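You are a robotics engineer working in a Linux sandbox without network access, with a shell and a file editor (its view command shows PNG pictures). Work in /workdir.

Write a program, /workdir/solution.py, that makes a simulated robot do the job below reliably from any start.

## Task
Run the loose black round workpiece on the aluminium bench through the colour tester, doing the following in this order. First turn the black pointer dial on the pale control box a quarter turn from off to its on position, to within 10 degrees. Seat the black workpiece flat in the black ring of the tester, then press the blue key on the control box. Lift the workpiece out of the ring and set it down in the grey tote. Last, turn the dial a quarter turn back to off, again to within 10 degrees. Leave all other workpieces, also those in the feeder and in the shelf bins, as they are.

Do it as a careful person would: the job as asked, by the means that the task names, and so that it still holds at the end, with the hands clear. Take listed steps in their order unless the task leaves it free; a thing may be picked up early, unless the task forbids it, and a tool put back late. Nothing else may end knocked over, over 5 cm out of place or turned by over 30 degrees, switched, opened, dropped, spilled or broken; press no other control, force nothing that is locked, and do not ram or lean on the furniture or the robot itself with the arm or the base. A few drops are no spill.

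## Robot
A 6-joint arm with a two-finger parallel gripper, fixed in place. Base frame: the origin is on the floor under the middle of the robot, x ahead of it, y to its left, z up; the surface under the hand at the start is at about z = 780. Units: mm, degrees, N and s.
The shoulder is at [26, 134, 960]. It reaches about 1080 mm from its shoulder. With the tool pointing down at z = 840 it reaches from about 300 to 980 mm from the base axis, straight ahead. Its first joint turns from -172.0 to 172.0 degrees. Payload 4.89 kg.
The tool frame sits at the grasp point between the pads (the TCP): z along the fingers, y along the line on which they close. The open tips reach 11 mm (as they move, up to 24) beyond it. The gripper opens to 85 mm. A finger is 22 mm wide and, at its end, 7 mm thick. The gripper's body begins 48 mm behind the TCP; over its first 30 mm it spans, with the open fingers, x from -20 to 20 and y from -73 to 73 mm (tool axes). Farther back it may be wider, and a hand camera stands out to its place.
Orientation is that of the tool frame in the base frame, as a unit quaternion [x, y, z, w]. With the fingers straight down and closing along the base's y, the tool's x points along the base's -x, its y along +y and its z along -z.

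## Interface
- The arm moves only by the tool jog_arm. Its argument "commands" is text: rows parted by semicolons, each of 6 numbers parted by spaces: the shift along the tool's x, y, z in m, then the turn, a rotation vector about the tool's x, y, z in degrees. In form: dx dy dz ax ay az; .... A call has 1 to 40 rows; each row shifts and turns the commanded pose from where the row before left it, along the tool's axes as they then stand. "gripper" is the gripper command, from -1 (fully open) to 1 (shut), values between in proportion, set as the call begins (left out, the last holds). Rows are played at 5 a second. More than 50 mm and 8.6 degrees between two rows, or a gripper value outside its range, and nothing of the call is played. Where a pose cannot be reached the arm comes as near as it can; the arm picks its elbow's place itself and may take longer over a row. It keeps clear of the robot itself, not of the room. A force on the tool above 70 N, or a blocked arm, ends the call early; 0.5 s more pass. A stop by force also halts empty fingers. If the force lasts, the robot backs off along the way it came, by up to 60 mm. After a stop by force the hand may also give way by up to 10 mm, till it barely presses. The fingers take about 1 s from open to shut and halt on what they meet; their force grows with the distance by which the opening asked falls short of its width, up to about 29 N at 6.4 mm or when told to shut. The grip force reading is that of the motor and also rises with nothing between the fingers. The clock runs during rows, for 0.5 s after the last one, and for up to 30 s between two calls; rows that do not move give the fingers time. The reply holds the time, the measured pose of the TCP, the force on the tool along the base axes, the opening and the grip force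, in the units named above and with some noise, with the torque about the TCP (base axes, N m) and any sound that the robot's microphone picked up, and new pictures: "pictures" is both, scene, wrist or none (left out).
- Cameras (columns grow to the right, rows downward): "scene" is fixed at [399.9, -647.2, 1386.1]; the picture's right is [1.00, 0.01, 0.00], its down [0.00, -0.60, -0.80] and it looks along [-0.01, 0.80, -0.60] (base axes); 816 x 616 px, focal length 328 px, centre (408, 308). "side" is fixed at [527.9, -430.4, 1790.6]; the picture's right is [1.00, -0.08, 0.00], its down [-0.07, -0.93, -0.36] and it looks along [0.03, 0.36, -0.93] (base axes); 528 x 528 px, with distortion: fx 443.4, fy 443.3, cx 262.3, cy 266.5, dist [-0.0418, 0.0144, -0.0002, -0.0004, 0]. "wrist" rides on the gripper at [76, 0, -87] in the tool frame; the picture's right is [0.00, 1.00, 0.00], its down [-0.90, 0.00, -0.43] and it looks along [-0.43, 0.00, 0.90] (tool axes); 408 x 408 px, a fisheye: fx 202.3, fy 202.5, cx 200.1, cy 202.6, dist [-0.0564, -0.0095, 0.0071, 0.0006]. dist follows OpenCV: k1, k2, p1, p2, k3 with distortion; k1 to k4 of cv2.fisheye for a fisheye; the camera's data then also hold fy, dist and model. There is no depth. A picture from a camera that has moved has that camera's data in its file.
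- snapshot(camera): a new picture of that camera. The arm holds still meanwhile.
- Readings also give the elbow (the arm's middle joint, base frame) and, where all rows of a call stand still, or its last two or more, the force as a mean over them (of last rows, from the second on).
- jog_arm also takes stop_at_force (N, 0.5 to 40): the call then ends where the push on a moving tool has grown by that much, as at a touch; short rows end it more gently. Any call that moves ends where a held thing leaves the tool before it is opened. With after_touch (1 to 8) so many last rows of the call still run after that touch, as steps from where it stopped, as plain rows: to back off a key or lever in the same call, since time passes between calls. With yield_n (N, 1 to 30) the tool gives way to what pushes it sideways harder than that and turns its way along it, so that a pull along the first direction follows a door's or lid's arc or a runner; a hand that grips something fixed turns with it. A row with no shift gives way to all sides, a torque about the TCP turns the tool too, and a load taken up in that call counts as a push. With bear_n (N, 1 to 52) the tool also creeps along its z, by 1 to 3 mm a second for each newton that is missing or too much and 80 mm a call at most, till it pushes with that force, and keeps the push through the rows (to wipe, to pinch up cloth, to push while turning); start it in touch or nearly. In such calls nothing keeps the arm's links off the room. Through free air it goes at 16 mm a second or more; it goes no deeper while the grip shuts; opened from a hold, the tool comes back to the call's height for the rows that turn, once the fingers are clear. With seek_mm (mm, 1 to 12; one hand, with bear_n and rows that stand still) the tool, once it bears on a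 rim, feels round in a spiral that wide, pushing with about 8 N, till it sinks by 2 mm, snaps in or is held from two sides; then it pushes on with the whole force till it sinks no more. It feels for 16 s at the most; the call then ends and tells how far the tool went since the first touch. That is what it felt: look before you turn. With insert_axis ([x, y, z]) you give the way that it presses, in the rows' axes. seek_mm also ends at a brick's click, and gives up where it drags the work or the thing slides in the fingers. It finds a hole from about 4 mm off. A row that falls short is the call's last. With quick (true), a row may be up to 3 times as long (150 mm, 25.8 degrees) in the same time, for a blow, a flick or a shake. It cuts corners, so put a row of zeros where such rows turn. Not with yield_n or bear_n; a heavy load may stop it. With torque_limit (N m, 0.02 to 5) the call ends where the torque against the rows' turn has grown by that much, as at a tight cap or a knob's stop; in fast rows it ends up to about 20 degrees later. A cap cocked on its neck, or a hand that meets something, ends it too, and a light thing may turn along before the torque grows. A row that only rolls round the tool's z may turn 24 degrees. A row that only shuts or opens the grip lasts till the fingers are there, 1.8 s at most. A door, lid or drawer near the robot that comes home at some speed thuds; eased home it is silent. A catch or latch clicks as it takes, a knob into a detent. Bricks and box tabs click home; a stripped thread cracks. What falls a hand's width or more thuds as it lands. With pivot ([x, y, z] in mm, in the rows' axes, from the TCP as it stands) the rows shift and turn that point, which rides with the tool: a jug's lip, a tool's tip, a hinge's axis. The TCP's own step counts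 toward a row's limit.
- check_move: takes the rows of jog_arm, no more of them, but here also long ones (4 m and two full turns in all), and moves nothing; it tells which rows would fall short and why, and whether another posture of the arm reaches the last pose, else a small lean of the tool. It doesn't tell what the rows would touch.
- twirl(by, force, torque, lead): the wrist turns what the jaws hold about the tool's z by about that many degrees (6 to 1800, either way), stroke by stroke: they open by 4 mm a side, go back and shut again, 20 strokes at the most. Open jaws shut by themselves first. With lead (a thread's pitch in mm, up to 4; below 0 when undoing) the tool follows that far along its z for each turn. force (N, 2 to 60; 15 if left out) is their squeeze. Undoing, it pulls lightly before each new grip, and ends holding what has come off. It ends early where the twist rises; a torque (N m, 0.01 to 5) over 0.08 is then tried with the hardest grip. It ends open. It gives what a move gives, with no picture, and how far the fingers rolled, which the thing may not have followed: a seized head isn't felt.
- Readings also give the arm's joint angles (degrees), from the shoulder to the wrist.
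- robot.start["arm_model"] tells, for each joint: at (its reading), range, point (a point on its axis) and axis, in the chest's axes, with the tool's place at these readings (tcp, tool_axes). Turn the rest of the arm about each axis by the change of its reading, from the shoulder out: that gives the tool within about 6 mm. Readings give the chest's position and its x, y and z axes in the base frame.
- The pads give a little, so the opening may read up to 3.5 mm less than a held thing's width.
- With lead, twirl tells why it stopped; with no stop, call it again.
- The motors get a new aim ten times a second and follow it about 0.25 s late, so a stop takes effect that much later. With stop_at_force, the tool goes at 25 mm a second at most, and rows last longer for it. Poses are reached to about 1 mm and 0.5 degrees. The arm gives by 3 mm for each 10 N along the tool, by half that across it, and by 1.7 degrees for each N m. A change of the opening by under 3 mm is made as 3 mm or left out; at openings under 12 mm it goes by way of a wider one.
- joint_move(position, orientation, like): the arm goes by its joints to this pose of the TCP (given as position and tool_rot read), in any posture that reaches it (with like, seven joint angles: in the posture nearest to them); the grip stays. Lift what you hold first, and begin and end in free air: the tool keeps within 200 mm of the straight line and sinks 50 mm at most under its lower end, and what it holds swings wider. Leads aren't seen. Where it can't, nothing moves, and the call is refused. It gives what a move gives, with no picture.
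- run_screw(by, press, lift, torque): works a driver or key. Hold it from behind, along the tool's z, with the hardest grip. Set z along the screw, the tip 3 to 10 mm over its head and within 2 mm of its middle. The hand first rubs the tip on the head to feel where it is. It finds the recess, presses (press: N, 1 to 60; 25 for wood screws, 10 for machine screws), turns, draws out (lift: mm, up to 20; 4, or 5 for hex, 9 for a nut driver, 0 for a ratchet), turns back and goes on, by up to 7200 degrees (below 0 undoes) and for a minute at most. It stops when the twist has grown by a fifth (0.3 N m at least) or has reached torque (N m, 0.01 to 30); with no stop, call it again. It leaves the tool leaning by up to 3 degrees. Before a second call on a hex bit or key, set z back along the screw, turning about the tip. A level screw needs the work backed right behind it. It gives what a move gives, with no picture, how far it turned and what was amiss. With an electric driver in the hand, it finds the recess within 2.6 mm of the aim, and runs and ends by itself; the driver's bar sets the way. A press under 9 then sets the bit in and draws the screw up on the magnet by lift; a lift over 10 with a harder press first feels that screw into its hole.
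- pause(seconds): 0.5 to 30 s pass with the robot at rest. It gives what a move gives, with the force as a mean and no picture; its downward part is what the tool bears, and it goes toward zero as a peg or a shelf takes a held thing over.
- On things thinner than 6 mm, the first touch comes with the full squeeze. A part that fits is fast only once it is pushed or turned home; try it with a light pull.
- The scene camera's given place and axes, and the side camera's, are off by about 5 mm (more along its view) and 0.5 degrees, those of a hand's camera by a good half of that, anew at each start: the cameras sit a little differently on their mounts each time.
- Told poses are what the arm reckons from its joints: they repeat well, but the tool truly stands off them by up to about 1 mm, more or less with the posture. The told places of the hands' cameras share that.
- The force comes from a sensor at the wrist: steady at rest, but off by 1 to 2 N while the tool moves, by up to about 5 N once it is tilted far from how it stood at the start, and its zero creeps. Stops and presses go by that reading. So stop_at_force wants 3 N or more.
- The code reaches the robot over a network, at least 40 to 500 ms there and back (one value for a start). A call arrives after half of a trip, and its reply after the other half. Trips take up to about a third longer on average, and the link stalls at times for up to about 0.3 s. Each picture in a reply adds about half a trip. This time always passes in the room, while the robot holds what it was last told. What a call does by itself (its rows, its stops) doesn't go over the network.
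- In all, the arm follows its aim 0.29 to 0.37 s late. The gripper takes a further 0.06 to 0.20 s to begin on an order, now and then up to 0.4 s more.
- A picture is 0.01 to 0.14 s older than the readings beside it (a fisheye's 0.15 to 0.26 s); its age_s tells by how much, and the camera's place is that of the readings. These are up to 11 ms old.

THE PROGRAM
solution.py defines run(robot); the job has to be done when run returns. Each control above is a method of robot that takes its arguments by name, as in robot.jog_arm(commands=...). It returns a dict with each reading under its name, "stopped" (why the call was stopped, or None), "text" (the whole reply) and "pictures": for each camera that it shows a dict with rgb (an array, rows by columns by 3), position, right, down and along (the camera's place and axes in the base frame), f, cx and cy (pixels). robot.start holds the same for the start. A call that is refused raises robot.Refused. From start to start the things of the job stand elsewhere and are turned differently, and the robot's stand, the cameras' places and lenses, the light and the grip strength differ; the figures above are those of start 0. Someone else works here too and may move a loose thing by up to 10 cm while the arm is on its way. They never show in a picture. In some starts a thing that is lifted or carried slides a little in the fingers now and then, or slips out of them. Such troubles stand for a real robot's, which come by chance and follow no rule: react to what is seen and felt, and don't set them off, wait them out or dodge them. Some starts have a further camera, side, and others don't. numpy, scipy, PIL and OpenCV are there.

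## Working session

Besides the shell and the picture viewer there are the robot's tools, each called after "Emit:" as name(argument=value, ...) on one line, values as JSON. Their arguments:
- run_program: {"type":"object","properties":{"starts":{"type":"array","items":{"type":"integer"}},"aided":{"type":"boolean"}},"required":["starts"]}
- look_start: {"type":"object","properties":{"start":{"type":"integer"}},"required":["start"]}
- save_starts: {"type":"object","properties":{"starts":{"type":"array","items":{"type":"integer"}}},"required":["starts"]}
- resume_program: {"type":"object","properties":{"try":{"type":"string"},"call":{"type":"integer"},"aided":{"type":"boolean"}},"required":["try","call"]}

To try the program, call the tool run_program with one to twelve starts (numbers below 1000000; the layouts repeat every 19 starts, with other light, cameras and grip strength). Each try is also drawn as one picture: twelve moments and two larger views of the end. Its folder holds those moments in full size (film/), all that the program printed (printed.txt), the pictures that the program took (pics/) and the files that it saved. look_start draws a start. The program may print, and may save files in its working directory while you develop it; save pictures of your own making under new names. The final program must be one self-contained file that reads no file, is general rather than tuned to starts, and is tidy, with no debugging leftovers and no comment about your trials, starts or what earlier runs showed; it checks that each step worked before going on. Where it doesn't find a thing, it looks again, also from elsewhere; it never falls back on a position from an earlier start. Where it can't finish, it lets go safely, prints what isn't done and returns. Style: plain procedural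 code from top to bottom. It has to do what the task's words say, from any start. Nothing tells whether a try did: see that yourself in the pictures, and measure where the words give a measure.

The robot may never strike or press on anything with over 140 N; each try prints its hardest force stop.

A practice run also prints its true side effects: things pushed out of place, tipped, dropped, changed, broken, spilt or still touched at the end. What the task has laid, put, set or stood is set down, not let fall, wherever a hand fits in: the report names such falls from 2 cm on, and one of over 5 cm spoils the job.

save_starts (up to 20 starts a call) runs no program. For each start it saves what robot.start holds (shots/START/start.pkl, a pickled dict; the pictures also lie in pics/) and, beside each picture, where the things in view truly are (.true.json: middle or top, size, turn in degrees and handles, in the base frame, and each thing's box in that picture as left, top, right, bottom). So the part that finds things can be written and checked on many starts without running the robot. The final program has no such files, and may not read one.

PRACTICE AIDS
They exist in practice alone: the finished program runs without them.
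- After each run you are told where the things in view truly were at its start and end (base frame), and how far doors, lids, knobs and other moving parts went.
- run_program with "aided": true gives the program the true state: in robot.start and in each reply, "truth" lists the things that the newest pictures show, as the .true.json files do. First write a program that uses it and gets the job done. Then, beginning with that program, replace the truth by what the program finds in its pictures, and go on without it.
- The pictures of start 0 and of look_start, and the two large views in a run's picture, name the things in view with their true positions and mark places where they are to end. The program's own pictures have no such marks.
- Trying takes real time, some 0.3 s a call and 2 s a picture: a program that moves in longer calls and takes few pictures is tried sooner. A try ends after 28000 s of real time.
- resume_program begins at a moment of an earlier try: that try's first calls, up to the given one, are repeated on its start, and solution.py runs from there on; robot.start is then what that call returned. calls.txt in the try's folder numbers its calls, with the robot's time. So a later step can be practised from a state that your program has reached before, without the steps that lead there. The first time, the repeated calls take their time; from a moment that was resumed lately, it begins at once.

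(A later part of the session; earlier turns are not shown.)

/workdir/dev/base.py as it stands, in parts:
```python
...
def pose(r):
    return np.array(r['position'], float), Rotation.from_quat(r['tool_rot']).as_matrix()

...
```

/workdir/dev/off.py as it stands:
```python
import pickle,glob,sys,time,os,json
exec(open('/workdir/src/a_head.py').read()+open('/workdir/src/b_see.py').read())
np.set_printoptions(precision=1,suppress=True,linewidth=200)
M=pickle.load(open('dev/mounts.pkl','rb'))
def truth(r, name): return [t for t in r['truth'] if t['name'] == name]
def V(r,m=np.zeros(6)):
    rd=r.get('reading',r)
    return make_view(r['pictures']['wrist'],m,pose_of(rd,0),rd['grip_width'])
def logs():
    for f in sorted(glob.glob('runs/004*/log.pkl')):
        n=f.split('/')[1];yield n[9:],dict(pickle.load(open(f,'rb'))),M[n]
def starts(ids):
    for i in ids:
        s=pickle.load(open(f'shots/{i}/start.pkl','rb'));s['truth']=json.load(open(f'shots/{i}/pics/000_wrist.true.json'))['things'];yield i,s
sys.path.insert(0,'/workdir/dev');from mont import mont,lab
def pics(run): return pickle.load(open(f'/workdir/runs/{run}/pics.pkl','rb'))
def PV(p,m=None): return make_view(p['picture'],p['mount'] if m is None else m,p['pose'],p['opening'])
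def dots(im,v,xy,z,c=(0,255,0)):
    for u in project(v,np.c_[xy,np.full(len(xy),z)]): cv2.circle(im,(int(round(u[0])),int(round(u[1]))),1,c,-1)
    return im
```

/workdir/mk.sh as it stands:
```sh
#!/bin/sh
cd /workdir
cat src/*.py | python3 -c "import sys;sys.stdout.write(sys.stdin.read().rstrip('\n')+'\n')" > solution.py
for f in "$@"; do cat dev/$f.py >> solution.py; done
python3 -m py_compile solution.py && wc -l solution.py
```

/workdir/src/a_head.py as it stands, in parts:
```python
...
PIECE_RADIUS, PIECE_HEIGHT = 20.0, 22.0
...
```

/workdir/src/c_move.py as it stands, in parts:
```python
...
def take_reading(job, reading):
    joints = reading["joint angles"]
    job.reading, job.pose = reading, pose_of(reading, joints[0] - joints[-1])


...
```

```bash
cd /workdir && cat src/c_move.py src/d_find.py
```

```text
# ---------------------------------------------------------------- moving

def take_reading(job, reading):
    joints = reading["joint angles"]
    job.reading, job.pose = reading, pose_of(reading, joints[0] - joints[-1])


def holding(job):
    return job.shut and abs(job.reading["grip_width"] - job.width) < 3.5 and not dropped(job)


def dropped(job):
    return "left the tool" in (job.reading["stopped"] or "")


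def rows_between(start, end, step, turn):
    """Rows of jog_arm from one pose to another, each of at most step mm and turn degrees."""
    count = max(np.linalg.norm(end[:3] - start[:3]) / step, np.abs(end[3:] - start[3:]).sum() / turn)
    poses, rows = np.linspace(start, end, 2 + int(count)), []
    for here, there in zip(poses, poses[1:]):
        into_tool = tool_axes(here).T
        rotation = Rotation.from_matrix(into_tool @ tool_axes(there)).as_rotvec(degrees=True)
        rows.append(np.r_[into_tool @ (there[:3] - here[:3]) / 1000, rotation])
    return rows


def play(job, rows, **options):
    """Play rows, and tell whether they ran to their end."""
    for first in range(0, len(rows), 40):
        commands = "; ".join(" ".join(f"{value:.6f}" for value in row) for row in rows[first:first + 40])
        take_reading(job, job.robot.jog_arm(commands=commands, **options))
        if job.reading["stopped"]:
            return False
    return True


def move(job, *poses, step=45.0, turn=8.0, **limits):
    """Go straight from pose to pose; False if one of the limits or a dropped load ended the move.

    Rows are relative, so the commanded pose is kept in job.aim and eased towards the measured one.
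    """
    way = [job.aim, *poses]
    rows = [row for start, end in zip(way, way[1:]) for row in rows_between(start, end, step, turn)]
    arrived = play(job, rows + [np.zeros(6)], **limits)
    job.aim = 0.7 * way[-1] + 0.3 * job.pose if arrived else job.pose
    if not (arrived or limits or dropped(job)):
        raise RuntimeError(f"the arm was held up ({job.reading['stopped']})")
    return arrived


def travel(job, goal, step=45.0):
    """Go to a pose by way of a height that clears everything on the bench."""
    up, over = [drawn_back(pose, max(pose[2], TRAVEL)) for pose in (job.aim, goal)]
    way = np.linspace(up, over, 2 + int(distance(up, over) / (3 * step)))
    return move(job, *map(within_reach, way), goal, step=step)


def set_opening(job, width):
    job.shut = width == 0
    play(job, [np.zeros(6)], gripper=1 - 2 * width / FULL_OPENING)


def look(job):
    picture = job.robot.snapshot(camera="wrist")["pictures"]["wrist"]
    return make_view(picture, job.mount, job.pose, job.reading["grip_width"])


def look_from(job, pose):
    travel(job, within_reach(pose))
    return look(job)


def solids(job):
    """The tall things on the bench as boxes: middle, heading, half sizes and top."""
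    boxes = [(job.key + 25 * heading(job.axis), job.axis, (125, 60), PANEL_TOP + 38),
             (job.ring + 88 * heading(job.sensor), job.sensor, (40, 35), SENSOR_TOP)]
    for side in range(4):
        angle = job.tote[2] + 90 * side
        middle = job.tote[:2] + (TOTE_HALF[side % 2] - 8) * heading(angle)
        boxes.append((middle, angle, (8, TOTE_HALF[1 - side % 2]), TOTE_RIM))
    return boxes


def gap_to_solids(job, points):
    gaps = [np.c_[np.abs((points[:, :2] - middle) @ frame(angle).T) - half, points[:, 2] - top].max(1).min()
            for middle, angle, half, top in solids(job)]
    return float(min(gaps))


def clearance(job, poses):
    """The least gap between the tall things and the hand, the camera's line of sight and a held workpiece."""
    load = [[(-PIECE_RADIUS, PIECE_RADIUS)] * 2 + [(10, 30)]] if job.shut else []
    sight = np.linspace([CAMERA_ASIDE, 0, -87], [0, 0, 20], 20)
    hand = np.vstack([sight] + [box_points(box) for box in hand_boxes(PIECE_OPENING) + load])
    return min(gap_to_solids(job, pose[:3] + hand @ tool_axes(pose).T) for pose in poses)


def floor_at(job, xy):
    inside = np.abs(frame(job.tote[2]) @ (xy[:2] - job.tote[:2])) < TOTE_HALF - RIM_WIDTH
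    return TOTE_FLOOR if inside.all() else BENCH


# ---------------------------------------------------------------- searching

def lookouts(job, near=None):
    """Views to search in: from over the likely place, if there is one, then from all along the bench."""
    if near is not None:
        for turn in (0, -90):
            yield look_from(job, camera_over(near, OVERLOOK, bearing(near) + turn))
    for height, angles in ((BENCH + 370, (-25, 15)), (BENCH + 320, (40, -5, -50))):
        for angle, lean in itertools.product(angles, (0, -25)):
            yield look_from(job, pose_at(ARM_AXIS + 450 * heading(angle), height, angle, (0, lean)))


def sight_keys(job, key, axis):
    """Pixels of the blue and the green key, as seen with the hand turned several ways."""
    sightings = []
    for along, z, turn in ((80, 105, 80), (50, 105, 0), (30, 105, -90), (KEY_TO_DIAL, 65, 0)):
        xy = key + along * heading(axis)
        view = look_from(job, pose_at(xy, PANEL_TOP + z, easy_yaw(xy, axis + 90, 180) + turn))
        panel = find_panel(view)
        if panel is None:
            continue
        key, axis = panel
        for number in (0, 1):
            guess = key + number * KEY_TO_GREEN * heading(axis)
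            centre, excess, share = fit_round(view, guess, KEY_RADIUS, PANEL_TOP, KEY_TOP, "no_red")
            if share > 0.7 and abs(excess) < 2.5:
                sightings.append((view["picture"], number, project(view, np.r_[centre, KEY_TOP])))
    return sightings


def keys_misfit(unknowns, sightings):
    mount, keys = unknowns[:6], unknowns[6:].reshape(2, 2)
    misses = [(project(mounted(picture, mount), np.r_[keys[number], KEY_TOP]) - pixel) / 0.3
              for picture, number, pixel in sightings]
    return np.r_[np.ravel(misses), mount[:3] / 2.5, mount[3:] / 0.3]


def locate_panel(job):
    """Find the control box; its keys also tell how the hand camera sits on its mount."""
    for view in lookouts(job):
        panel = find_panel(view)
        sightings = sight_keys(job, *panel) if panel else []
        if len(sightings) < 6:
            continue
        fit = least_squares(keys_misfit, np.r_[job.mount, panel[0], panel[0]], args=(sightings,))
        if np.abs(fit.fun[:-6]).max() < 5:
            job.mount, job.key, job.axis = fit.x[:6], fit.x[6:8], angle_of(fit.x[8:] - fit.x[6:8])
            job.dial = job.key + KEY_TO_DIAL * heading(job.axis)
            return
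    raise RuntimeError("the control box was not found")


def look_at_tester(job):
    return look_from(job, camera_over(job.ring, SENSOR_TOP + 52, easy_yaw(job.ring, job.sensor)))


def locate_tester(job):
    """Find the ring and the side of it on which the sensor housing stands."""
    for view in lookouts(job):
        ring = find_ring(view)
        if ring is None:
            continue
        view = look_from(job, camera_over(ring, TRAVEL, easy_yaw(ring, angle_of(job.dial - ring))))
        job.ring = find_ring(view)
        if job.ring is None:
            continue
        job.sensor = sensor_heading(view, job.ring)
        job.ring, excess, share = fit_round(look_at_tester(job), job.ring, RING_OUTER, NEST_FLOOR, RING_TOP)
        if share > 0.75 and abs(excess) < 1.5:
            return
    raise RuntimeError("the tester's ring was not found")


def locate_tote(job):
    for view in lookouts(job):
        tote = find_tote(view)
        if tote is None:
            continue
        view = look_from(job, camera_over(tote, TOTE_RIM + 170, easy_yaw(tote, tote[2] + 90, 180)))
        job.tote, share = fit_tote(view, tote)
        if share > 0.6:
            return
    raise RuntimeError("the tote was not found")


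def touches_ring(job, xy):
    return distance(xy, job.ring) < RING_OUTER + PIECE_RADIUS + 5


def on_open_bench(job, xy):
    """Whether xy is in reach, off the devices and on the free part of the bench, which has no feeder or bin."""
    place, from_key = pose_at(xy, BENCH, 0), frame(job.axis) @ (xy - job.key)
    return (distance(within_reach(place), place) < 50 and gap_to_solids(job, place[None, :3]) > 0
            and (from_key > FREE_BENCH[0]).all() and (from_key < FREE_BENCH[1]).all())


def inspect_place(job, xy):
    """Look straight down on xy. If the workpiece is there: its foot, its axis if on edge, and the view."""
    view, floor = look_from(job, camera_over(xy, OVERLOOK, bearing(xy))), floor_at(job, xy)
    centre = flat_piece(view, xy, floor)
    if centre is not None:
        return np.r_[centre, floor], None, view
    fallen = piece_on_edge(view, xy, floor) if job.hold is not None else None
    return fallen and (np.r_[fallen[0], floor], fallen[1], view)


def locate_piece(job):
    """Find the loose black workpiece; the answer is that of inspect_place."""
    if job.piece is not None and distance(job.piece, job.ring) < 100:
        view = look_at_tester(job)
        xy = piece_at_ring(view, job.ring, job.sensor)
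        if xy is not None and touches_ring(job, xy):
            return np.r_[xy, NEST_FLOOR], None, view
    ruled_out = [job.ring]
    for view in lookouts(job, job.piece):
        for xy in [xy for xy in find_pieces(view) if on_open_bench(job, xy)][:3]:
            if min(distance(xy, place) for place in ruled_out) < 8:
                continue
            found = inspect_place(job, xy)
            if found:
                return found
            ruled_out.append(xy)
    raise RuntimeError("the black workpiece was not found")
```

```bash
cd /workdir && cat src/e_job.py; cat rep.py
```

```text
# ---------------------------------------------------------------- handling the workpiece

def grasp_pose(foot, yaw, lean):
    """The pose in which the fingers close on a workpiece; they may lean in the plane of their pads."""
    lift = TIP_LIFT + FINGER_HALF_WIDTH * abs(np.sin(np.radians(lean)))
    return pose_with([0, 0, tip_length(2 * PIECE_RADIUS)], foot + [0, 0, lift], [yaw, 0, lean])


def askew(edge, yaw):
    """How far fingers at this yaw are from closing squarely on the workpiece's round side."""
    return 0.0 if edge is None else abs(wrap(yaw - edge, 180))


def plan_grasp(job, view, foot, edge, liked):
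    """The grasp near a liked yaw that keeps the hand off the tall things and the fingertips off the small."""
    if distance(foot, job.ring) < 10:
        return grasp_pose(foot, easy_yaw(foot, job.sensor), 0.0)
    yaws, options = (liked if edge is None else edge) + np.arange(0, 360, 15), []
    for yaw, lean in itertools.product(easy_yaw(foot, yaws), (0.0, -10.0, 10.0, -20.0, 20.0)):
        pose = grasp_pose(foot, yaw, lean)
        strain = distance(within_reach(pose), pose) + 10 * max(0, abs(yaw - bearing(foot)) - WRIST_TURN)
        tightness = np.interp(clearance(job, [pose]), [-10, 2, 20], [100, 18, 0])
        options.append((strain + tightness + 30 * clutter(view, foot, yaw)
                        + min(askew(edge, yaw), 12) + 0.3 * abs(lean) + 0.03 * abs(yaw - liked), pose))
    return min(options, key=lambda option: option[0])[1]


def reach_round(job, grasp, foot):
    """Feel the way down to the grasp, and tell whether the workpiece is seen between the fingers."""
    travel(job, within_reach(drawn_back(grasp, TRAVEL)))
    if not move(job, grasp, step=4.0, stop_at_force=6):
        if job.pose[2] > grasp[2] + 12:
            return False
        move(job, drawn_back(job.aim, job.aim[2] + 3))
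    return is_dark(look(job), foot, foot[2] + PIECE_HEIGHT / 2, 12.0)


def pick_up(job):
    """Grip the workpiece as it stands on a flat face, unless it is in the hand already."""
    if holding(job):
        return
    for turn in (0, 0, 0, 60, -60, 90, -90, 0):
        set_opening(job, PIECE_OPENING)
        if job.aim[2] < BENCH + 90:
            move(job, drawn_back(job.aim, BENCH + 90))
        job.piece, edge, view = locate_piece(job)
        grasp = plan_grasp(job, view, job.piece, edge, easy_yaw(job.piece, job.sensor + turn))
        if not reach_round(job, grasp, job.piece):
            continue
        set_opening(job, 0)
        square = askew(edge, grasp[3]) < 5
        job.width = 2 * PIECE_RADIUS if square else max(job.reading["grip_width"], PIECE_HEIGHT)
        if holding(job):
            job.hold, job.lean = tool_axes(job.pose).T @ (job.piece - job.pose[:3]) * [1, 0, 1], grasp[4:]
            if edge is None:
                return
            lay_aside(job, tip=square)
    raise RuntimeError("the workpiece could not be gripped")


def held_foot(job):
    return job.pose[:3] + tool_axes(job.pose) @ job.hold


def still_held(job):
    """Whether the workpiece is in the hand; it is last known to be under the hand either way."""
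    job.piece = held_foot(job)
    return holding(job)


def load_pose(job, xy, z, yaw):
    """The pose that brings the foot of the held workpiece to xy and z, upright."""
    return pose_with(job.hold, np.r_[xy[:2], z], [yaw, *job.lean])


def carry(job, xy, yaw):
    """Carry the workpiece to xy: low over the bench where a way is free, else over everything."""
    goal = load_pose(job, xy, LOW_CARRY, yaw)
    start = drawn_back(job.aim, goal[2])
    margin = min(15.0, clearance(job, [start]) - 3, clearance(job, [goal]) - 3)
    for aside in (0, 60, -60, 120, -120, 180, -180):
        via = np.r_[(start[:2] + goal[:2]) / 2 + aside * heading(angle_of(goal - start) + 90), start[2:]]
        way = np.vstack([np.linspace(start, via, 15), np.linspace(via, goal, 15)])
        if clearance(job, way) > max(margin, 3) and distance(within_reach(via), via) < 1:
            if move(job, start, step=10.0):
                move(job, via, goal, step=25.0)
            break
    else:
        travel(job, goal, step=25.0)
    return still_held(job)


def check_hold(job):
    """See where the workpiece sits in the fingers now."""
    foot = measure_piece(look(job), held_foot(job))
    if foot is not None:
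        job.hold = tool_axes(job.pose).T @ (foot - job.pose[:3])


def set_down(job, xy, floor, yaw, tolerance):
    """Lower the workpiece until it touches, and let go if that is at the floor's height."""
    near = load_pose(job, xy, floor + 22, yaw)
    if (move(job, np.r_[near[:2], job.aim[2], near[3:]], step=20.0)
            and move(job, near, step=10.0, stop_at_force=8)):
        move(job, load_pose(job, xy, floor - 10, yaw), step=2.0, stop_at_force=6)
    if not (still_held(job) and job.reading["stopped"] and job.piece[2] - floor < tolerance):
        return False
    set_opening(job, PIECE_OPENING)
    return True


def beside_ring(job):
    return job.ring + 130 * heading(job.axis + 90)


def lay_aside(job, tip):
    """Set the workpiece down on open bench; with tip, leaning so that it falls from its edge on to a face."""
    spot, yaw = beside_ring(job), easy_yaw(job.ring, job.sensor)
    if carry(job, spot, yaw):
        if tip:
            job.lean = np.array([0, job.lean[1] + (45 if job.lean[1] <= 0 else -45)])
        set_down(job, spot, BENCH, yaw, 15.0)


def is_seated(job, view):
    xy = piece_at_ring(view, job.ring, job.sensor)
    return xy is not None and distance(xy, job.ring) < 4


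# ---------------------------------------------------------------- the steps

def turn_dial(job, start, goal):
    """Turn the dial from one position to the other, until its pointer is seen to be there."""
    midway = job.axis + (start + goal) / 2
    yaw = easy_yaw(job.dial, midway, 180) + (start - goal) / 2
    for _ in range(ATTEMPTS):
        set_opening(job, FULL_OPENING)
        view = look_from(job, pose_at(job.dial, DIAL_TOP + 45, yaw))
        dial, _, share = fit_round(view, job.dial, DIAL_RADIUS, PANEL_TOP, DIAL_BASE_TOP)
        pointer = pointer_angle(view, dial)
        if share < 0.6 or pointer is None or abs(wrap(pointer - midway)) > 60:
            yaw = easy_yaw(job.dial, yaw + 50, 180)
            continue
        turn = wrap(job.axis + goal - pointer)
        if abs(turn) < 5:
            return
        yaw = easy_yaw(dial, midway, 180) + wrap(pointer - midway)
        grip = pose_at(dial, DIAL_BASE_TOP + 3.5 + tip_length(DIAL_BAR), yaw)
        set_opening(job, DIAL_OPENING)
        move(job, drawn_back(grip, DIAL_TOP + 35))
        if move(job, grip, step=4.0, stop_at_force=6):
            set_opening(job, 0)
            if abs(job.reading["grip_width"] - DIAL_BAR) < 5:
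                move(job, job.aim + [0, 0, 0, turn, 0, 0], turn=5.0, torque_limit=0.6)
            set_opening(job, DIAL_OPENING)
        move(job, drawn_back(job.aim, DIAL_TOP + 45))
        yaw = job.aim[3]
    raise RuntimeError("the dial was not seen to reach its position")


def seat_piece(job):
    """Seat the workpiece in the ring; return the view that shows it there."""
    spot, yaw = beside_ring(job), easy_yaw(job.ring, job.sensor)
    for _ in range(ATTEMPTS):
        pick_up(job)
        if not carry(job, spot, yaw):
            continue
        check_hold(job)
        if set_down(job, job.ring, NEST_FLOOR, yaw, 3.0):
            view = look_at_tester(job)
            if is_seated(job, view):
                return view
        elif holding(job):
            lay_aside(job, tip=False)
    raise RuntimeError("the workpiece would not seat in the ring")


def press_key(job, force):
    """Press the blue key with an edge of the shut fingertips, which are wider than the key."""
    yaw = easy_yaw(job.key, job.axis, 180)
    ahead, aside = frame(yaw) @ heading(angle_of(job.key - ARM_AXIS))
    low_edge = [FINGER_HALF_WIDTH * ahead, -FINGER_THICKNESS * aside, tip_length(0)]
    touch = pose_with(low_edge, np.r_[job.key, KEY_TOP], [yaw, -KEY_LEAN * aside, -KEY_LEAN * ahead])
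    above = drawn_back(touch, touch[2] + 45)
    set_opening(job, 0)
    travel(job, above)
    move(job, drawn_back(touch, touch[2] + 12))
    move(job, drawn_back(touch, touch[2] - 8), step=2.0, stop_at_force=force)
    move(job, above)
    set_opening(job, PIECE_OPENING)


def test_piece(job, before):
    """Press the key until the tester's lamp shows that it has read the workpiece."""
    unlit = lamp_brightness(before, job.ring, job.sensor)
    for attempt in range(3):
        press_key(job, 9 + 2 * attempt)
        view = look_at_tester(job)
        if lamp_brightness(view, job.ring, job.sensor) > unlit + 0.2:
            return
        if attempt > 0 or not is_seated(job, view):
            seat_piece(job)
    raise RuntimeError("the tester's lamp did not light")


def put_in_tote(job):
    """Set the workpiece down on the tote's floor, until it is seen to stand there."""
    for _ in range(ATTEMPTS):
        pick_up(job)
        if distance(job.piece, job.ring) < 60 and not carry(job, beside_ring(job), job.aim[3]):
            continue
        travel(job, pose_at(job.tote, TRAVEL, easy_yaw(job.tote, job.tote[2], 180), job.lean), step=25.0)
        if not still_held(job):
            continue
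        tote, share = fit_tote(look(job), job.tote)
        if share > 0.45:
            job.tote = tote
        else:
            locate_tote(job)
        yaw = easy_yaw(job.tote, job.tote[2], 180)
        spots = [job.tote[:2] + shift * heading(yaw) for shift in (20, 0, 40, -20, -40)]
        spot = max(spots, key=lambda xy: min(10, clearance(job, [load_pose(job, xy, TOTE_FLOOR, yaw)])))
        if set_down(job, spot, TOTE_FLOOR, yaw, 15.0):
            foot = (inspect_place(job, spot) or locate_piece(job))[0]
            if foot[2] == TOTE_FLOOR:
                return
        elif holding(job):
            locate_tote(job)
    raise RuntimeError("the workpiece was not seen to stand in the tote")


def withdraw(job):
    """Set down whatever is still held, then take the open hand up and clear."""
    if holding(job):
        lay_aside(job, tip=False)
    if job.shut:
        set_opening(job, min(job.reading["grip_width"] + 16, FULL_OPENING))
    travel(job, within_reach(pose_at(job.aim, max(job.aim[2], OVERLOOK), job.aim[3])))


def run(robot):
    job = SimpleNamespace(robot=robot, mount=np.zeros(6), piece=None, hold=None, width=2 * PIECE_RADIUS, shut=False)
    take_reading(job, robot.start)
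    job.aim = job.pose
    to_do = ["turn the dial on", "seat the workpiece", "press the blue key",
             "set the workpiece in the tote", "turn the dial off"]
    try:
        locate_panel(job)
        locate_tester(job)
        locate_tote(job)
        turn_dial(job, DIAL_OFF, DIAL_ON)
        to_do.remove("turn the dial on")
        seated = seat_piece(job)
        to_do.remove("seat the workpiece")
        test_piece(job, seated)
        to_do.remove("press the blue key")
        put_in_tote(job)
        to_do.remove("set the workpiece in the tote")
    except (RuntimeError, robot.Refused) as trouble:
        print(f"Stopped: {trouble}.")
    try:
        withdraw(job)
        if "turn the dial on" not in to_do:     # the tester is not left switched on, whatever else failed
            turn_dial(job, DIAL_ON, DIAL_OFF)
            to_do.remove("turn the dial off")
            withdraw(job)
    except (RuntimeError, robot.Refused) as trouble:
        print(f"Stopped: {trouble}.")
    if to_do:
        print(f"Not done: {', '.join(to_do)}.")
import sys,glob,re
for d in sorted(glob.glob(f'/workdir/runs/{sys.argv[1]}_*')):
    T=open(d+'/trace.txt').read(); pr=open(d+'/printed.txt').read().strip()
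    c=lambda s:len(re.findall(s,T))
    stops=[m for m in re.findall(r'\[ ?[\d.]+ +[-\d.]+ +([\d.]+) .*stopped in row \d+: the (\w+)',T)]
    print(d.split('/')[-1],'looks',c('look #'),'reach',c('> reach_round'),'set',c('> set_down'),'key',c('> press_key'),'clicks',c('click'),'tote',c('find_tote'),'panel',c('find_panel')-4,'ring',c('find_ring')-1,'None',c('measure_piece.*None'),'stops',' '.join(z+w[0] for z,w in stops),'lamp',re.findall(r'lamp_b.*= ([\d.]+)',T),'grasp',[' '.join(x.split()[3::2]) for x in re.findall(r'plan_grasp.*= \[(.*?)\]',T)],pr[-200:])
```

```bash
cd /workdir && ./mk.sh harness && cat dev/harness.py && cat dev/t12.py
```

```text
1018 solution.py


# ======== development harness (never part of the final program)
import pickle as _pk, time as _tm, functools as _ft
_LOG = open('trace.txt', 'w'); _PICS = []; _DEPTH = [0]; _TRUTH = {}; _STACK = []
np.set_printoptions(precision=1, suppress=True, linewidth=200)
def _s(x):
    if isinstance(x, SimpleNamespace): return ''
    if isinstance(x, dict): return 'view#%s' % x.get('n')
    if isinstance(x, (float, np.floating)): return '%.2f' % x
    if isinstance(x, (tuple, list)): return '(' + ','.join(_s(v) for v in x[:8]) + ')'
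    return str(x)
def _w(*a): print('  ' * _DEPTH[0] + ' '.join(map(str, a)), file=_LOG, flush=True)
def _wrap(name, leaf):
    f = globals()[name]
    def g(*a, **k):
        if not leaf: _w('>', name, *map(_s, a)); _DEPTH[0] += 1; _STACK.append(name)
        t = _tm.process_time()
        try: r = f(*a, **k)
        finally:
            if not leaf: _DEPTH[0] -= 1; _STACK.pop()
        if leaf: _w(name, *[_s(v) for v in a[:4] if not isinstance(v, SimpleNamespace)], '=', _s(r), '[%.1fs]' % (_tm.process_time() - t))
        elif r is not None: _w('<', name, _s(r))
        return r
    globals()[name] = g
for _n in 'find_panel find_ring find_tote find_pieces measure_piece flat_piece piece_on_edge is_dark piece_at_ring lamp_brightness pointer_angle sensor_heading plan_grasp'.split(): _wrap(_n, True)
for _n in 'locate_tote locate_panel locate_tester locate_piece reach_round pick_up lay_aside carry check_hold set_down turn_dial seat_piece press_key test_piece put_in_tote withdraw'.split(): _wrap(_n, False)
_look0, _take0, _run0 = look, take_reading, run
_JOB = []; _CALLS = [0]
def _truth(r):
    seen = set()
    for t in r.get('truth') or []:
        if t['name'] not in seen: _TRUTH[t['name']] = t
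        seen.add(t['name'])
def look(job):
    r = job.robot.snapshot(camera='wrist'); _CALLS[0] += 1; _truth(r)
    v = make_view(r['pictures']['wrist'], job.mount, job.pose, job.reading['grip_width']); v['n'] = len(_PICS)
    _PICS.append(dict(picture=r['pictures']['wrist'], mount=job.mount, pose=job.pose, opening=job.reading['grip_width'], truth=r.get('truth'), where=_STACK[-1] if _STACK else ''))
    b = [t for t in r.get('truth') or [] if t['name'] == 'round workpiece']
    _w('look #%d' % v['n'], *(['true piece', b[0]['centre'], b[0].get('tilt')] if b else []))
    return v
def take_reading(job, r):
    _take0(job, r)
    if not _JOB: _JOB.append(job)
    else: _CALLS[0] += 1
    _w('c%d t%.0f' % (_CALLS[0], r['clock']), job.pose, 'w', r['grip_width'], 'F', r['ft_force'], r.get('heard') or '', (r['stopped'] or '')[:90])
def run(robot):
    try: _run0(robot)
    finally:
        _pk.dump(_PICS, open('pics.pkl', 'wb'))
        _w('JOB', {k: v for k, v in vars(_JOB[0]).items() if k not in ('robot', 'reading')})
exec(open('dev/off.py').read())
import re
for d in sorted(glob.glob('runs/00[68]_*')+glob.glob('runs/015_*')):
    P=pics(d[5:]);T=open(d+'/trace.txt').read()
    tote=np.array(eval(re.search(r"'tote': array\((\[.*?\])",T[T.rindex('JOB'):]).group(1)))
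    o=[]
    for i,p in enumerate(P):
        if p['where'] in('put_in_tote','locate_tote') and (abs(p['pose'][2]-965)<3 or abs(p['pose'][2]-1070)<3):
            t,s=fit_tote(PV(p),tote);o.append(f"{p['pose'][2]:.0f}:{s:.2f} {t-tote}")
    print(d[5:],*o[:3])
P=pics('015_start1008');ims=[]
for i in (21,22,23):
    v=PV(P[i]);im=P[i]['picture']['rgb'].copy()
    for ins in (0,12): dots(im,v,rim_points(np.array([459.,-258,81]),ins)[0],900.)
    ims+=[cv2.resize(im,None,fx=1.3,fy=1.3)]
mont(ims,3,'v/m.png')
```

Emit:
run_program(starts=[1008,1011,1012,1013])

```text
start 1008: the program ran to its end; ended at 216 s after 93 calls; force stops 0; side effects: none; picture: runs/016_start1008/film.png
truly, at the start (base frame, mm): main switch middle [822.0, -268.0, 845.0], turned to 0.0 degrees (shut 0.0, open 90.0); round workpiece middle [535.0, 184.0, 791.0], turned -126.0 degrees; tester nest top [825.0, -60.0, 790.0], turned -90.0 degrees; TEST key middle [820.0, -366.0, 837.0], slid to -0.0 (shut 0.0, open 2.0); crate top [459.0, -258.0, 784.0], turned -99.0 degrees; round workpiece middle [500.0, 59.0, 791.0], turned -90.0 degrees; marker cap middle [652.0, 60.0, 787.0], turned -83.0 degrees
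truly, at the end (base frame, mm): main switch middle [822.0, -268.0, 845.0], turned to 0.1 degrees (shut 0.0, open 90.0); round workpiece middle [455.0, -279.0, 795.0], turned -133.0 degrees; tester nest top [825.0, -60.0, 790.0], turned -90.0 degrees; TEST key middle [820.0, -366.0, 837.0], slid to -0.0 (shut 0.0, open 2.0); crate top [459.0, -258.0, 784.0], turned -99.0 degrees; FEED key middle [820.0, -325.0, 837.0], slid to -0.0 (shut 0.0, open 2.0); emergency stop button middle [825.0, -418.0, 859.0], slid to 0.0 (shut 0.0, open 6.0); round workpiece middle [980.0, -160.0, 856.0], turned -10.0 degrees; feeder pusher middle [980.0, -237.0, 812.0], slid to 0.0 (shut 0.0, open 75.0); round workpiece middle [980.0, -160.0, 834.0], turned -50.0 degrees; red ink marker middle [678.0, -278.0, 787.0], turned -87.0 degrees; blue ink marker middle [678.0, -322.0, 787.0], turned -93.0 degrees; sponge middle [670.0, -410.0, 796.0]; marker cap middle [625.0, -281.0, 789.0], turned -87.0 degrees; marker cap middle [625.0, -319.0, 789.0], turned -93.0 degrees; pen test card middle [678.0, -120.0, 780.0], turned -88.0 degrees
truly, parts that move: main switch turns from 0 (shut) to 90 (open) degrees: 0 at the start, 0 to 90 on the way, 0.1 at the end; TEST key slides from 0 (shut) to 2 (open) mm: -0 at the start, -0 to 1.5 on the way, -0 at the end; FEED key slides from 0 (shut) to 2 (open) mm: -0 at the start, -0 to -0 on the way, -0 at the end; emergency stop button slides from 0 (shut) to 6 (open) mm: 0 at the start, 0 to 0 on the way, 0 at the end; feeder pusher slides from 0 (shut) to 75 (open) mm: 0 at the start, 0 to 0 on the way, 0 at the end; clip handle turns from -1 (shut) to 23 (open) degrees: -1.1 at the start, -1.1 to -1.1 on the way, -1.1 at the end

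start 1011: the program ran to its end; ended at 230 s after 93 calls; force stops 0; side effects: none; picture: runs/016_start1011/film.png
truly, at the start (base frame, mm): main switch middle [872.0, -268.0, 845.0], turned to 0.0 degrees (shut 0.0, open 90.0); round workpiece middle [438.0, 40.0, 791.0], turned -173.0 degrees; tester nest top [875.0, -60.0, 790.0], turned -90.0 degrees; TEST key middle [870.0, -366.0, 837.0], slid to -0.0 (shut 0.0, open 2.0); crate top [490.0, -353.0, 784.0], turned -90.0 degrees; grey tote middle [490.0, -353.0, 840.0], turned -90.0 degrees
truly, at the end (base frame, mm): main switch middle [872.0, -268.0, 845.0], turned to 0.0 degrees (shut 0.0, open 90.0); round workpiece middle [491.0, -374.0, 795.0], turned -170.0 degrees; tester nest top [875.0, -60.0, 790.0], turned -90.0 degrees; TEST key middle [870.0, -366.0, 837.0], slid to -0.0 (shut 0.0, open 2.0); crate top [490.0, -353.0, 784.0], turned -90.0 degrees; FEED key middle [870.0, -325.0, 837.0], slid to -0.0 (shut 0.0, open 2.0); emergency stop button middle [875.0, -418.0, 859.0], slid to 0.0 (shut 0.0, open 6.0); round workpiece middle [1030.0, -160.0, 856.0], turned -10.0 degrees; red ink marker middle [728.0, -278.0, 787.0], turned -87.0 degrees; blue ink marker middle [728.0, -322.0, 787.0], turned -93.0 degrees; round workpiece middle [1030.0, -160.0, 834.0], turned -50.0 degrees; feeder pusher middle [1030.0, -237.0, 812.0], slid to 0.0 (shut 0.0, open 75.0); round workpiece middle [1030.0, -160.0, 811.0], turned -90.0 degrees; marker cap middle [675.0, -281.0, 789.0], turned -87.0 degrees; sponge middle [720.0, -410.0, 796.0]; marker cap middle [675.0, -319.0, 789.0], turned -93.0 degrees
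truly, parts that move: main switch turns from 0 (shut) to 90 (open) degrees: 0 at the start, 0 to 90 on the way, 0 at the end; TEST key slides from 0 (shut) to 2 (open) mm: -0 at the start, -0 to 1.5 on the way, -0 at the end; FEED key slides from 0 (shut) to 2 (open) mm: -0 at the start, -0 to -0 on the way, -0 at the end; emergency stop button slides from 0 (shut) to 6 (open) mm: 0 at the start, 0 to 0 on the way, 0 at the end; feeder pusher slides from 0 (shut) to 75 (open) mm: 0 at the start, 0 to 0 on the way, 0 at the end

start 1012: the program ran to its end; ended at 213 s after 93 calls; force stops 0; side effects: none; picture: runs/016_start1012/film.png
truly, at the start (base frame, mm): main switch middle [872.0, -318.0, 845.0], turned to 0.0 degrees (shut 0.0, open 90.0); round workpiece middle [619.0, 36.0, 791.0], turned 54.0 degrees; tester nest top [875.0, -110.0, 790.0], turned -90.0 degrees; TEST key middle [870.0, -416.0, 837.0], slid to -0.0 (shut 0.0, open 2.0); crate top [502.0, -408.0, 784.0], turned -88.0 degrees; grey tote middle [502.0, -408.0, 840.0], turned -88.0 degrees
truly, at the end (base frame, mm): main switch middle [872.0, -318.0, 845.0], turned to 0.0 degrees (shut 0.0, open 90.0); round workpiece middle [504.0, -428.0, 795.0], turned 57.0 degrees; tester nest top [875.0, -110.0, 790.0], turned -90.0 degrees; TEST key middle [870.0, -416.0, 837.0], slid to -0.0 (shut 0.0, open 2.0); crate top [502.0, -408.0, 784.0], turned -88.0 degrees; FEED key middle [870.0, -375.0, 837.0], slid to -0.0 (shut 0.0, open 2.0); emergency stop button middle [875.0, -468.0, 859.0], slid to 0.0 (shut 0.0, open 6.0); red ink marker middle [728.0, -328.0, 787.0], turned -87.0 degrees; round workpiece middle [1030.0, -210.0, 856.0], turned -10.0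 degrees; blue ink marker middle [728.0, -372.0, 787.0], turned -93.0 degrees; round workpiece middle [1030.0, -210.0, 834.0], turned -50.0 degrees; feeder pusher middle [1030.0, -287.0, 812.0], slid to 0.0 (shut 0.0, open 75.0); marker cap middle [675.0, -331.0, 789.0], turned -87.0 degrees; marker cap middle [675.0, -369.0, 789.0], turned -93.0 degrees; sponge middle [720.0, -460.0, 796.0]; pen test card middle [728.0, -170.0, 780.0], turned -88.0 degrees
truly, parts that move: main switch turns from 0 (shut) to 90 (open) degrees: 0 at the start, 0 to 90 on the way, 0 at the end; TEST key slides from 0 (shut) to 2 (open) mm: -0 at the start, -0 to 1.5 on the way, -0 at the end; FEED key slides from 0 (shut) to 2 (open) mm: -0 at the start, -0 to -0 on the way, -0 at the end; emergency stop button slides from 0 (shut) to 6 (open) mm: 0 at the start, 0 to 0 on the way, 0 at the end; feeder pusher slides from 0 (shut) to 75 (open) mm: 0 at the start, 0 to 0 on the way, 0 at the end

start 1013: the program ran to its end; ended at 237 s after 104 calls; force stops 0; side effects: none; picture: runs/016_start1013/film.png
truly, at the start (base frame, mm): main switch middle [872.0, -318.0, 845.0], turned to 0.0 degrees (shut 0.0, open 90.0); round workpiece middle [380.0, 106.0, 791.0], turned 144.0 degrees; tester nest top [875.0, -110.0, 790.0], turned -90.0 degrees; TEST key middle [870.0, -416.0, 837.0], slid to -0.0 (shut 0.0, open 2.0); crate top [490.0, -176.0, 784.0], turned -90.0 degrees; grey tote middle [490.0, -176.0, 840.0], turned -90.0 degrees; marker cap middle [702.0, 10.0, 787.0], turned -83.0 degrees; round workpiece middle [550.0, 144.0, 791.0], turned -90.0 degrees; pen test card middle [728.0, -170.0, 780.0], turned -88.0 degrees
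truly, at the end (base frame, mm): main switch middle [872.0, -318.0, 845.0], turned to 0.2 degrees (shut 0.0, open 90.0); round workpiece middle [490.0, -197.0, 795.0], turned 149.0 degrees; tester nest top [875.0, -110.0, 790.0], turned -90.0 degrees; TEST key middle [870.0, -416.0, 837.0], slid to -0.0 (shut 0.0, open 2.0); crate top [490.0, -176.0, 784.0], turned -90.0 degrees; FEED key middle [870.0, -375.0, 837.0], slid to -0.0 (shut 0.0, open 2.0); emergency stop button middle [875.0, -468.0, 859.0], slid to 0.0 (shut 0.0, open 6.0); red ink marker middle [728.0, -328.0, 787.0], turned -87.0 degrees; round workpiece middle [1030.0, -210.0, 856.0], turned -10.0 degrees; blue ink marker middle [728.0, -372.0, 787.0], turned -93.0 degrees; round workpiece middle [1030.0, -210.0, 834.0], turned -50.0 degrees; feeder pusher middle [1030.0, -287.0, 812.0], slid to 0.0 (shut 0.0, open 75.0); marker cap middle [675.0, -331.0, 789.0], turned -87.0 degrees; marker cap middle [675.0, -369.0, 789.0], turned -93.0 degrees; sponge middle [720.0, -460.0, 796.0]; pen test card middle [728.0, -170.0, 780.0], turned -88.0 degrees
truly, parts that move: main switch turns from 0 (shut) to 90 (open) degrees: 0 at the start, 0 to 90 on the way, 0.2 at the end; TEST key slides from 0 (shut) to 2 (open) mm: -0 at the start, -0 to 1.5 on the way, -0 at the end; FEED key slides from 0 (shut) to 2 (open) mm: -0 at the start, -0 to -0 on the way, -0 at the end; emergency stop button slides from 0 (shut) to 6 (open) mm: 0 at the start, 0 to 0 on the way, 0 at the end; feeder pusher slides from 0 (shut) to 75 (open) mm: 0 at the start, 0 to 0 on the way, 0 at the end; top bench drawer unit drawer slides from 0 (shut) to 455 (open) mm: 0 at the start, 0 to 0 on the way, 0 at the end
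```

```bash
cd /workdir && python3 rep.py 016; for d in runs/016_*; do grep -A9 '> press_key' $d/trace.txt | cut -c1-200; done; grep -h -A8 '> press_key' runs/015_start100[1-3]/trace.txt | cut -c1-200
```

```text
016_start1008 looks 25 reach 2 set 2 key 1 clicks 3 tote 1 panel 1 ring 2 None 0 stops 820.f 861.7f 814.7f lamp ['0.40', '0.99'] grasp ['-92. 0.', '-92. 0.'] 
016_start1011 looks 25 reach 2 set 2 key 1 clicks 3 tote 1 panel 1 ring 2 None 0 stops 819.5f 861.2f 814.8f lamp ['0.37', '0.98'] grasp ['-92. 0.', '-92. 0.'] 
016_start1012 looks 25 reach 2 set 2 key 1 clicks 3 tote 1 panel 1 ring 2 None 0 stops 820.f 861.5f 814.4f lamp ['0.43', '0.98'] grasp ['-90. 0.', '-90. 0.'] 
016_start1013 looks 28 reach 3 set 2 key 1 clicks 3 tote 1 panel 1 ring 2 None 0 stops 821.5f 861.9f 814.7f lamp ['0.41', '0.94'] grasp ['-106. 0.', '-91. -10.', '-91. 0.'] 
  > press_key  9
    c54 t125 [ 823.2 -137.4  879.6  -91.9    0.     0. ] w 0.0 F [0.0, -1.0, 0.2]  
    c55 t128 [ 812.8 -365.1  908.3  -90.1  -10.6   -5.1] w 0.0 F [-0.7, 0.1, 0.7]  
    c56 t130 [ 819.  -367.7  875.3  -90.1  -10.6   -5.1] w 0.0 F [-0.6, -0.2, 0.1]  
    c57 t133 [ 822.3 -369.3  861.7  -90.2  -10.7   -5. ] w 0.0 F [-0.5, -0.2, 2.2] click stopped in row 12: the force on the tool changed by as much as was asked; the commanded po
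    c58 t135 [ 813.2 -364.5  907.   -89.8  -11.    -5.1] w 0.0 F [-0.6, 0.2, -0.6]  
    c59 t137 [ 813.2 -364.4  907.   -89.8  -11.    -5.1] w 56.3 F [-0.6, 0.1, -0.5]  
  c60 t140 [ 822.8 -137.   879.2  -91.9   -0.1   -0.1] w 56.3 F [-0.7, -0.4, 0.5]  
  look #18
  lamp_brightness view#18 [825.6 -61.2] 268.00 = 0.99 [0.0s]
  > press_key  9
    c54 t132 [ 872.4 -135.8  880.2  -92.1    0.     0. ] w 0.0 F [0.1, 0.1, 0.5]  
    c55 t136 [ 863.4 -363.4  908.1  -90.   -11.    -5. ] w 0.0 F [0.2, 0.8, 0.5]  
    c56 t137 [ 869.9 -366.5  875.   -90.   -11.    -5. ] w 0.0 F [0.0, 0.8, 0.5]  
    c57 t141 [ 873.  -367.9  861.2  -90.   -11.    -5. ] w 0.0 F [1.1, 0.1, 2.0] click stopped in row 12: the force on the tool changed by as much as was asked; the commanded po
    c58 t142 [ 863.1 -363.5  907.   -90.   -11.    -5. ] w 0.0 F [0.0, 0.5, -0.9]  
    c59 t144 [ 863.2 -363.5  907.   -90.   -11.    -5. ] w 56.7 F [0.0, 0.6, -0.5]  
  c60 t148 [ 871.2 -135.4  879.6  -91.9    0.1    0.1] w 56.7 F [0.5, 0.5, 0.5]  
  look #18
  lamp_brightness view#18 [874.6 -59.9] 268.00 = 0.98 [0.0s]
  > press_key  9
    c54 t122 [ 876.  -185.5  879.3  -90.1    0.2   -0. ] w 0.0 F [0.1, -0.5, 0.6]  
    c55 t126 [ 863.6 -413.3  906.5  -89.9  -10.6   -5.5] w 0.0 F [0.1, -0.2, 0.5]  
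    c56 t127 [ 869.7 -415.5  874.5  -89.9  -10.6   -5.5] w 0.0 F [-0.3, -0.4, 0.0]  
    c57 t130 [ 872.3 -417.6  861.5  -89.9  -10.6   -5.4] w 0.0 F [-0.6, -0.2, 2.0] click stopped in row 12: the force on the tool changed by as much as was asked; the commanded po
    c58 t132 [ 863.  -412.7  907.   -89.9  -10.6   -5.5] w 0.0 F [-0.4, 0.0, -0.7]  
    c59 t134 [ 863.1 -412.7  906.8  -89.9  -10.6   -5.5] w 56.4 F [0.0, 0.1, -0.5]  
  c60 t137 [ 875.5 -185.1  878.9  -90.1   -0.1    0.1] w 56.4 F [-0.3, 0.1, 0.4]  
  look #18
  lamp_brightness view#18 [ 875.1 -109.2] 270.00 = 0.98 [0.0s]
  > press_key  9
    c65 t149 [ 873.7 -185.5  879.5  -91.1    0.1   -0.2] w 0.0 F [-0.1, 0.1, 0.3]  
    c66 t153 [ 862.1 -412.9  907.8  -90.4  -10.5   -5.4] w 0.0 F [-0.6, -0.6, -0.2]  
    c67 t154 [ 868.7 -415.8  874.6  -90.4  -10.5   -5.4] w 0.0 F [-0.9, -0.5, -0.6]  
    c68 t157 [ 871.6 -417.3  861.9  -90.4  -10.6   -5.3] w 0.0 F [-1.0, -0.4, 1.4] click stopped in row 12: the force on the tool changed by as much as was asked; the commanded po
    c69 t158 [ 863.3 -412.8  907.1  -90.1  -10.6   -5.4] w 0.0 F [-0.4, -0.4, -1.3]  
    c70 t160 [ 863.3 -412.8  907.1  -90.1  -10.6   -5.4] w 56.2 F [-0.9, -0.6, -0.8]  
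  c71 t164 [ 874.5 -185.5  879.2  -91.2   -0.2   -0.2] w 56.2 F [-0.2, 0.0, 0.4]  
  look #21
  lamp_brightness view#21 [ 875.5 -109.4] 269.00 = 0.94 [0.0s]
  > press_key  11
    c54 t118 [ 822.4 -185.5  880.2  -91.     0.2    0.2] w 0.0 F [-0.2, 0.4, 0.4]  
    c55 t121 [ 819.4 -414.7  906.2  -89.8    0.1    0.1] w 0.0 F [0.3, -0.7, 0.3]  
    c56 t123 [ 819.4 -414.2  872.8  -89.8    0.1    0.1] w 0.0 F [-0.2, 0.4, 0.6]  
    c57 t126 [ 819.6 -414.4  860.4  -89.8    0.     0. ] w 0.0 F [0.3, 0.0, 1.6] click stopped in row 11: the force on the tool changed by as much as was asked; the commanded po
    c58 t127 [ 819.4 -414.2  905.8  -89.8    0.1    0.1] w 0.0 F [-0.5, 0.3, -0.1]  
    c59 t129 [ 819.4 -414.2  905.7  -89.8    0.1    0.1] w 56.3 F [-0.1, 0.0, -0.2]  
  c60 t132 [ 824.  -185.4  878.7  -90.9   -0.1   -0.2] w 56.3 F [-0.2, 0.9, -0.2]  
  look #18
--
  > press_key  11
    c54 t123 [ 779.  -136.   879.5  -87.2   -0.     0.3] w 0.0 F [-0.7, 0.8, 0.2]  
    c55 t126 [ 768.9 -366.   905.6  -90.3   -0.1    0.1] w 0.0 F [0.6, 0.2, 0.2]  
    c56 t128 [ 769.1 -366.   873.3  -90.3   -0.2    0.1] w 0.0 F [-0.5, 0.5, 0.2]  
    c57 t131 [ 769.3 -365.9  860.1  -90.3   -0.2    0.1] w 0.0 F [0.6, 1.0, 1.8] click stopped in row 11: the force on the tool changed by as much as was asked; the commanded po
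    c58 t132 [ 769.6 -365.2  906.2  -90.3   -0.2    0.1] w 0.0 F [0.7, 0.6, 0.2]  
    c59 t134 [ 769.6 -365.3  906.1  -90.3   -0.2    0.1] w 56.1 F [0.6, 0.5, 0.0]  
  c60 t137 [ 778.6 -135.6  879.4  -86.8    0.1   -0.1] w 56.1 F [-0.5, 0.5, 0.4]  
  look #18
--
  > press_key  11
    c63 t133 [ 778.6 -137.5  879.7  -86.9    0.2    0.1] w 0.0 F [-0.3, -0.1, -0.2]  
    c64 t136 [ 768.9 -367.6  906.1  -90.     0.6   -0.1] w 0.0 F [-0.7, 0.1, 0.1]  
    c65 t137 [ 769.1 -367.6  873.7  -90.5    0.1   -0.2] w 0.0 F [-0.6, 0.4, 0.3]  
    c66 t140 [ 769.  -367.9  859.7  -90.5    0.1   -0.2] w 0.0 F [-0.1, 0.6, 1.5] click stopped in row 12: the force on the tool changed by as much as was asked; the commanded po
    c67 t142 [ 769.6 -367.9  905.9  -90.2   -0.2    0.1] w 0.0 F [-0.1, 0.1, -0.6]  
    c68 t144 [ 769.5 -367.7  906.   -90.2   -0.1    0.1] w 56.2 F [-0.3, -0.1, -0.7]  
  c69 t147 [ 779.  -137.   879.7  -87.2   -0.1   -0.2] w 56.2 F [-0.4, 0.2, -0.5]  
  look #21
```

View /workdir/runs/016_start1008/film.png

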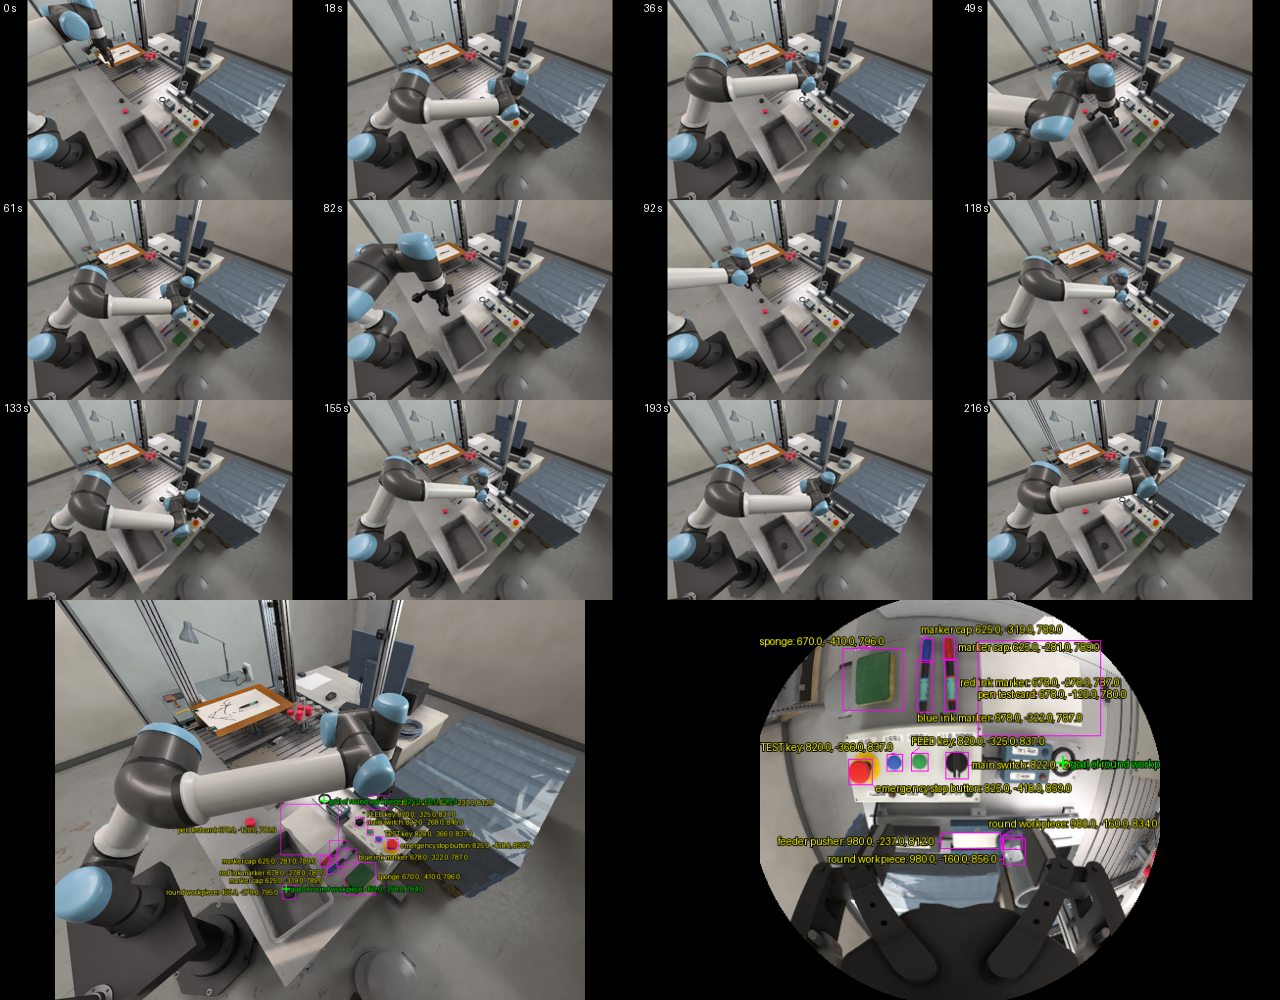

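```bash
cd /workdir && ls dev && sed -n 50,60p runs/016_start1008/calls.txt | cut -c1-200 && cat > dev/keytest.py <<'EOF'


def run(robot):
    job = SimpleNamespace(robot=robot, mount=np.zeros(6), piece=None, hold=None, width=2 * PIECE_RADIUS, shut=True)
    take_reading(job, robot.start)
    job.aim = job.pose
    for i in range(26):
        z0=job.pose[2]
        step = 8.0 if i==0 else 0.5
        r = robot.jog_arm(commands=f"0 0 {step/1000} 0 0 0; 0 0 0 0 0 0; 0 0 0 0 0 0; 0 0 0 0 0 0")
        take_reading(job, r)
        print(i, job.pose[2], r['ft_force'], r.get('heard'))
        if r['ft_force'][2] > 22: break
    robot.jog_arm(commands="0 0 -0.03 0 0 0")
EOF
./mk.sh harness keytest
```

```text
base.py
cam.py
drops.py
drops2.py
e1.py
e2.py
e3.py
ed.py
edge.py
harness.py
mont.py
mounts.pkl
off.py
p1.py
t1.py
t10.py
t11.py
t12.py
t2.py
t3.py
t4.py
t5.py
t6.py
t7.py
t8.py
t9.py
50 117.7 s jog_arm
51 119.3 s jog_arm
52 122.1 s jog_arm
53 122.4 s snapshot
54 125.1 s jog_arm
55 128.3 s jog_arm
56 129.7 s jog_arm
57 132.9 s jog_arm
58 134.6 s jog_arm
59 136.6 s jog_arm
60 139.8 s jog_arm
1032 solution.py
```

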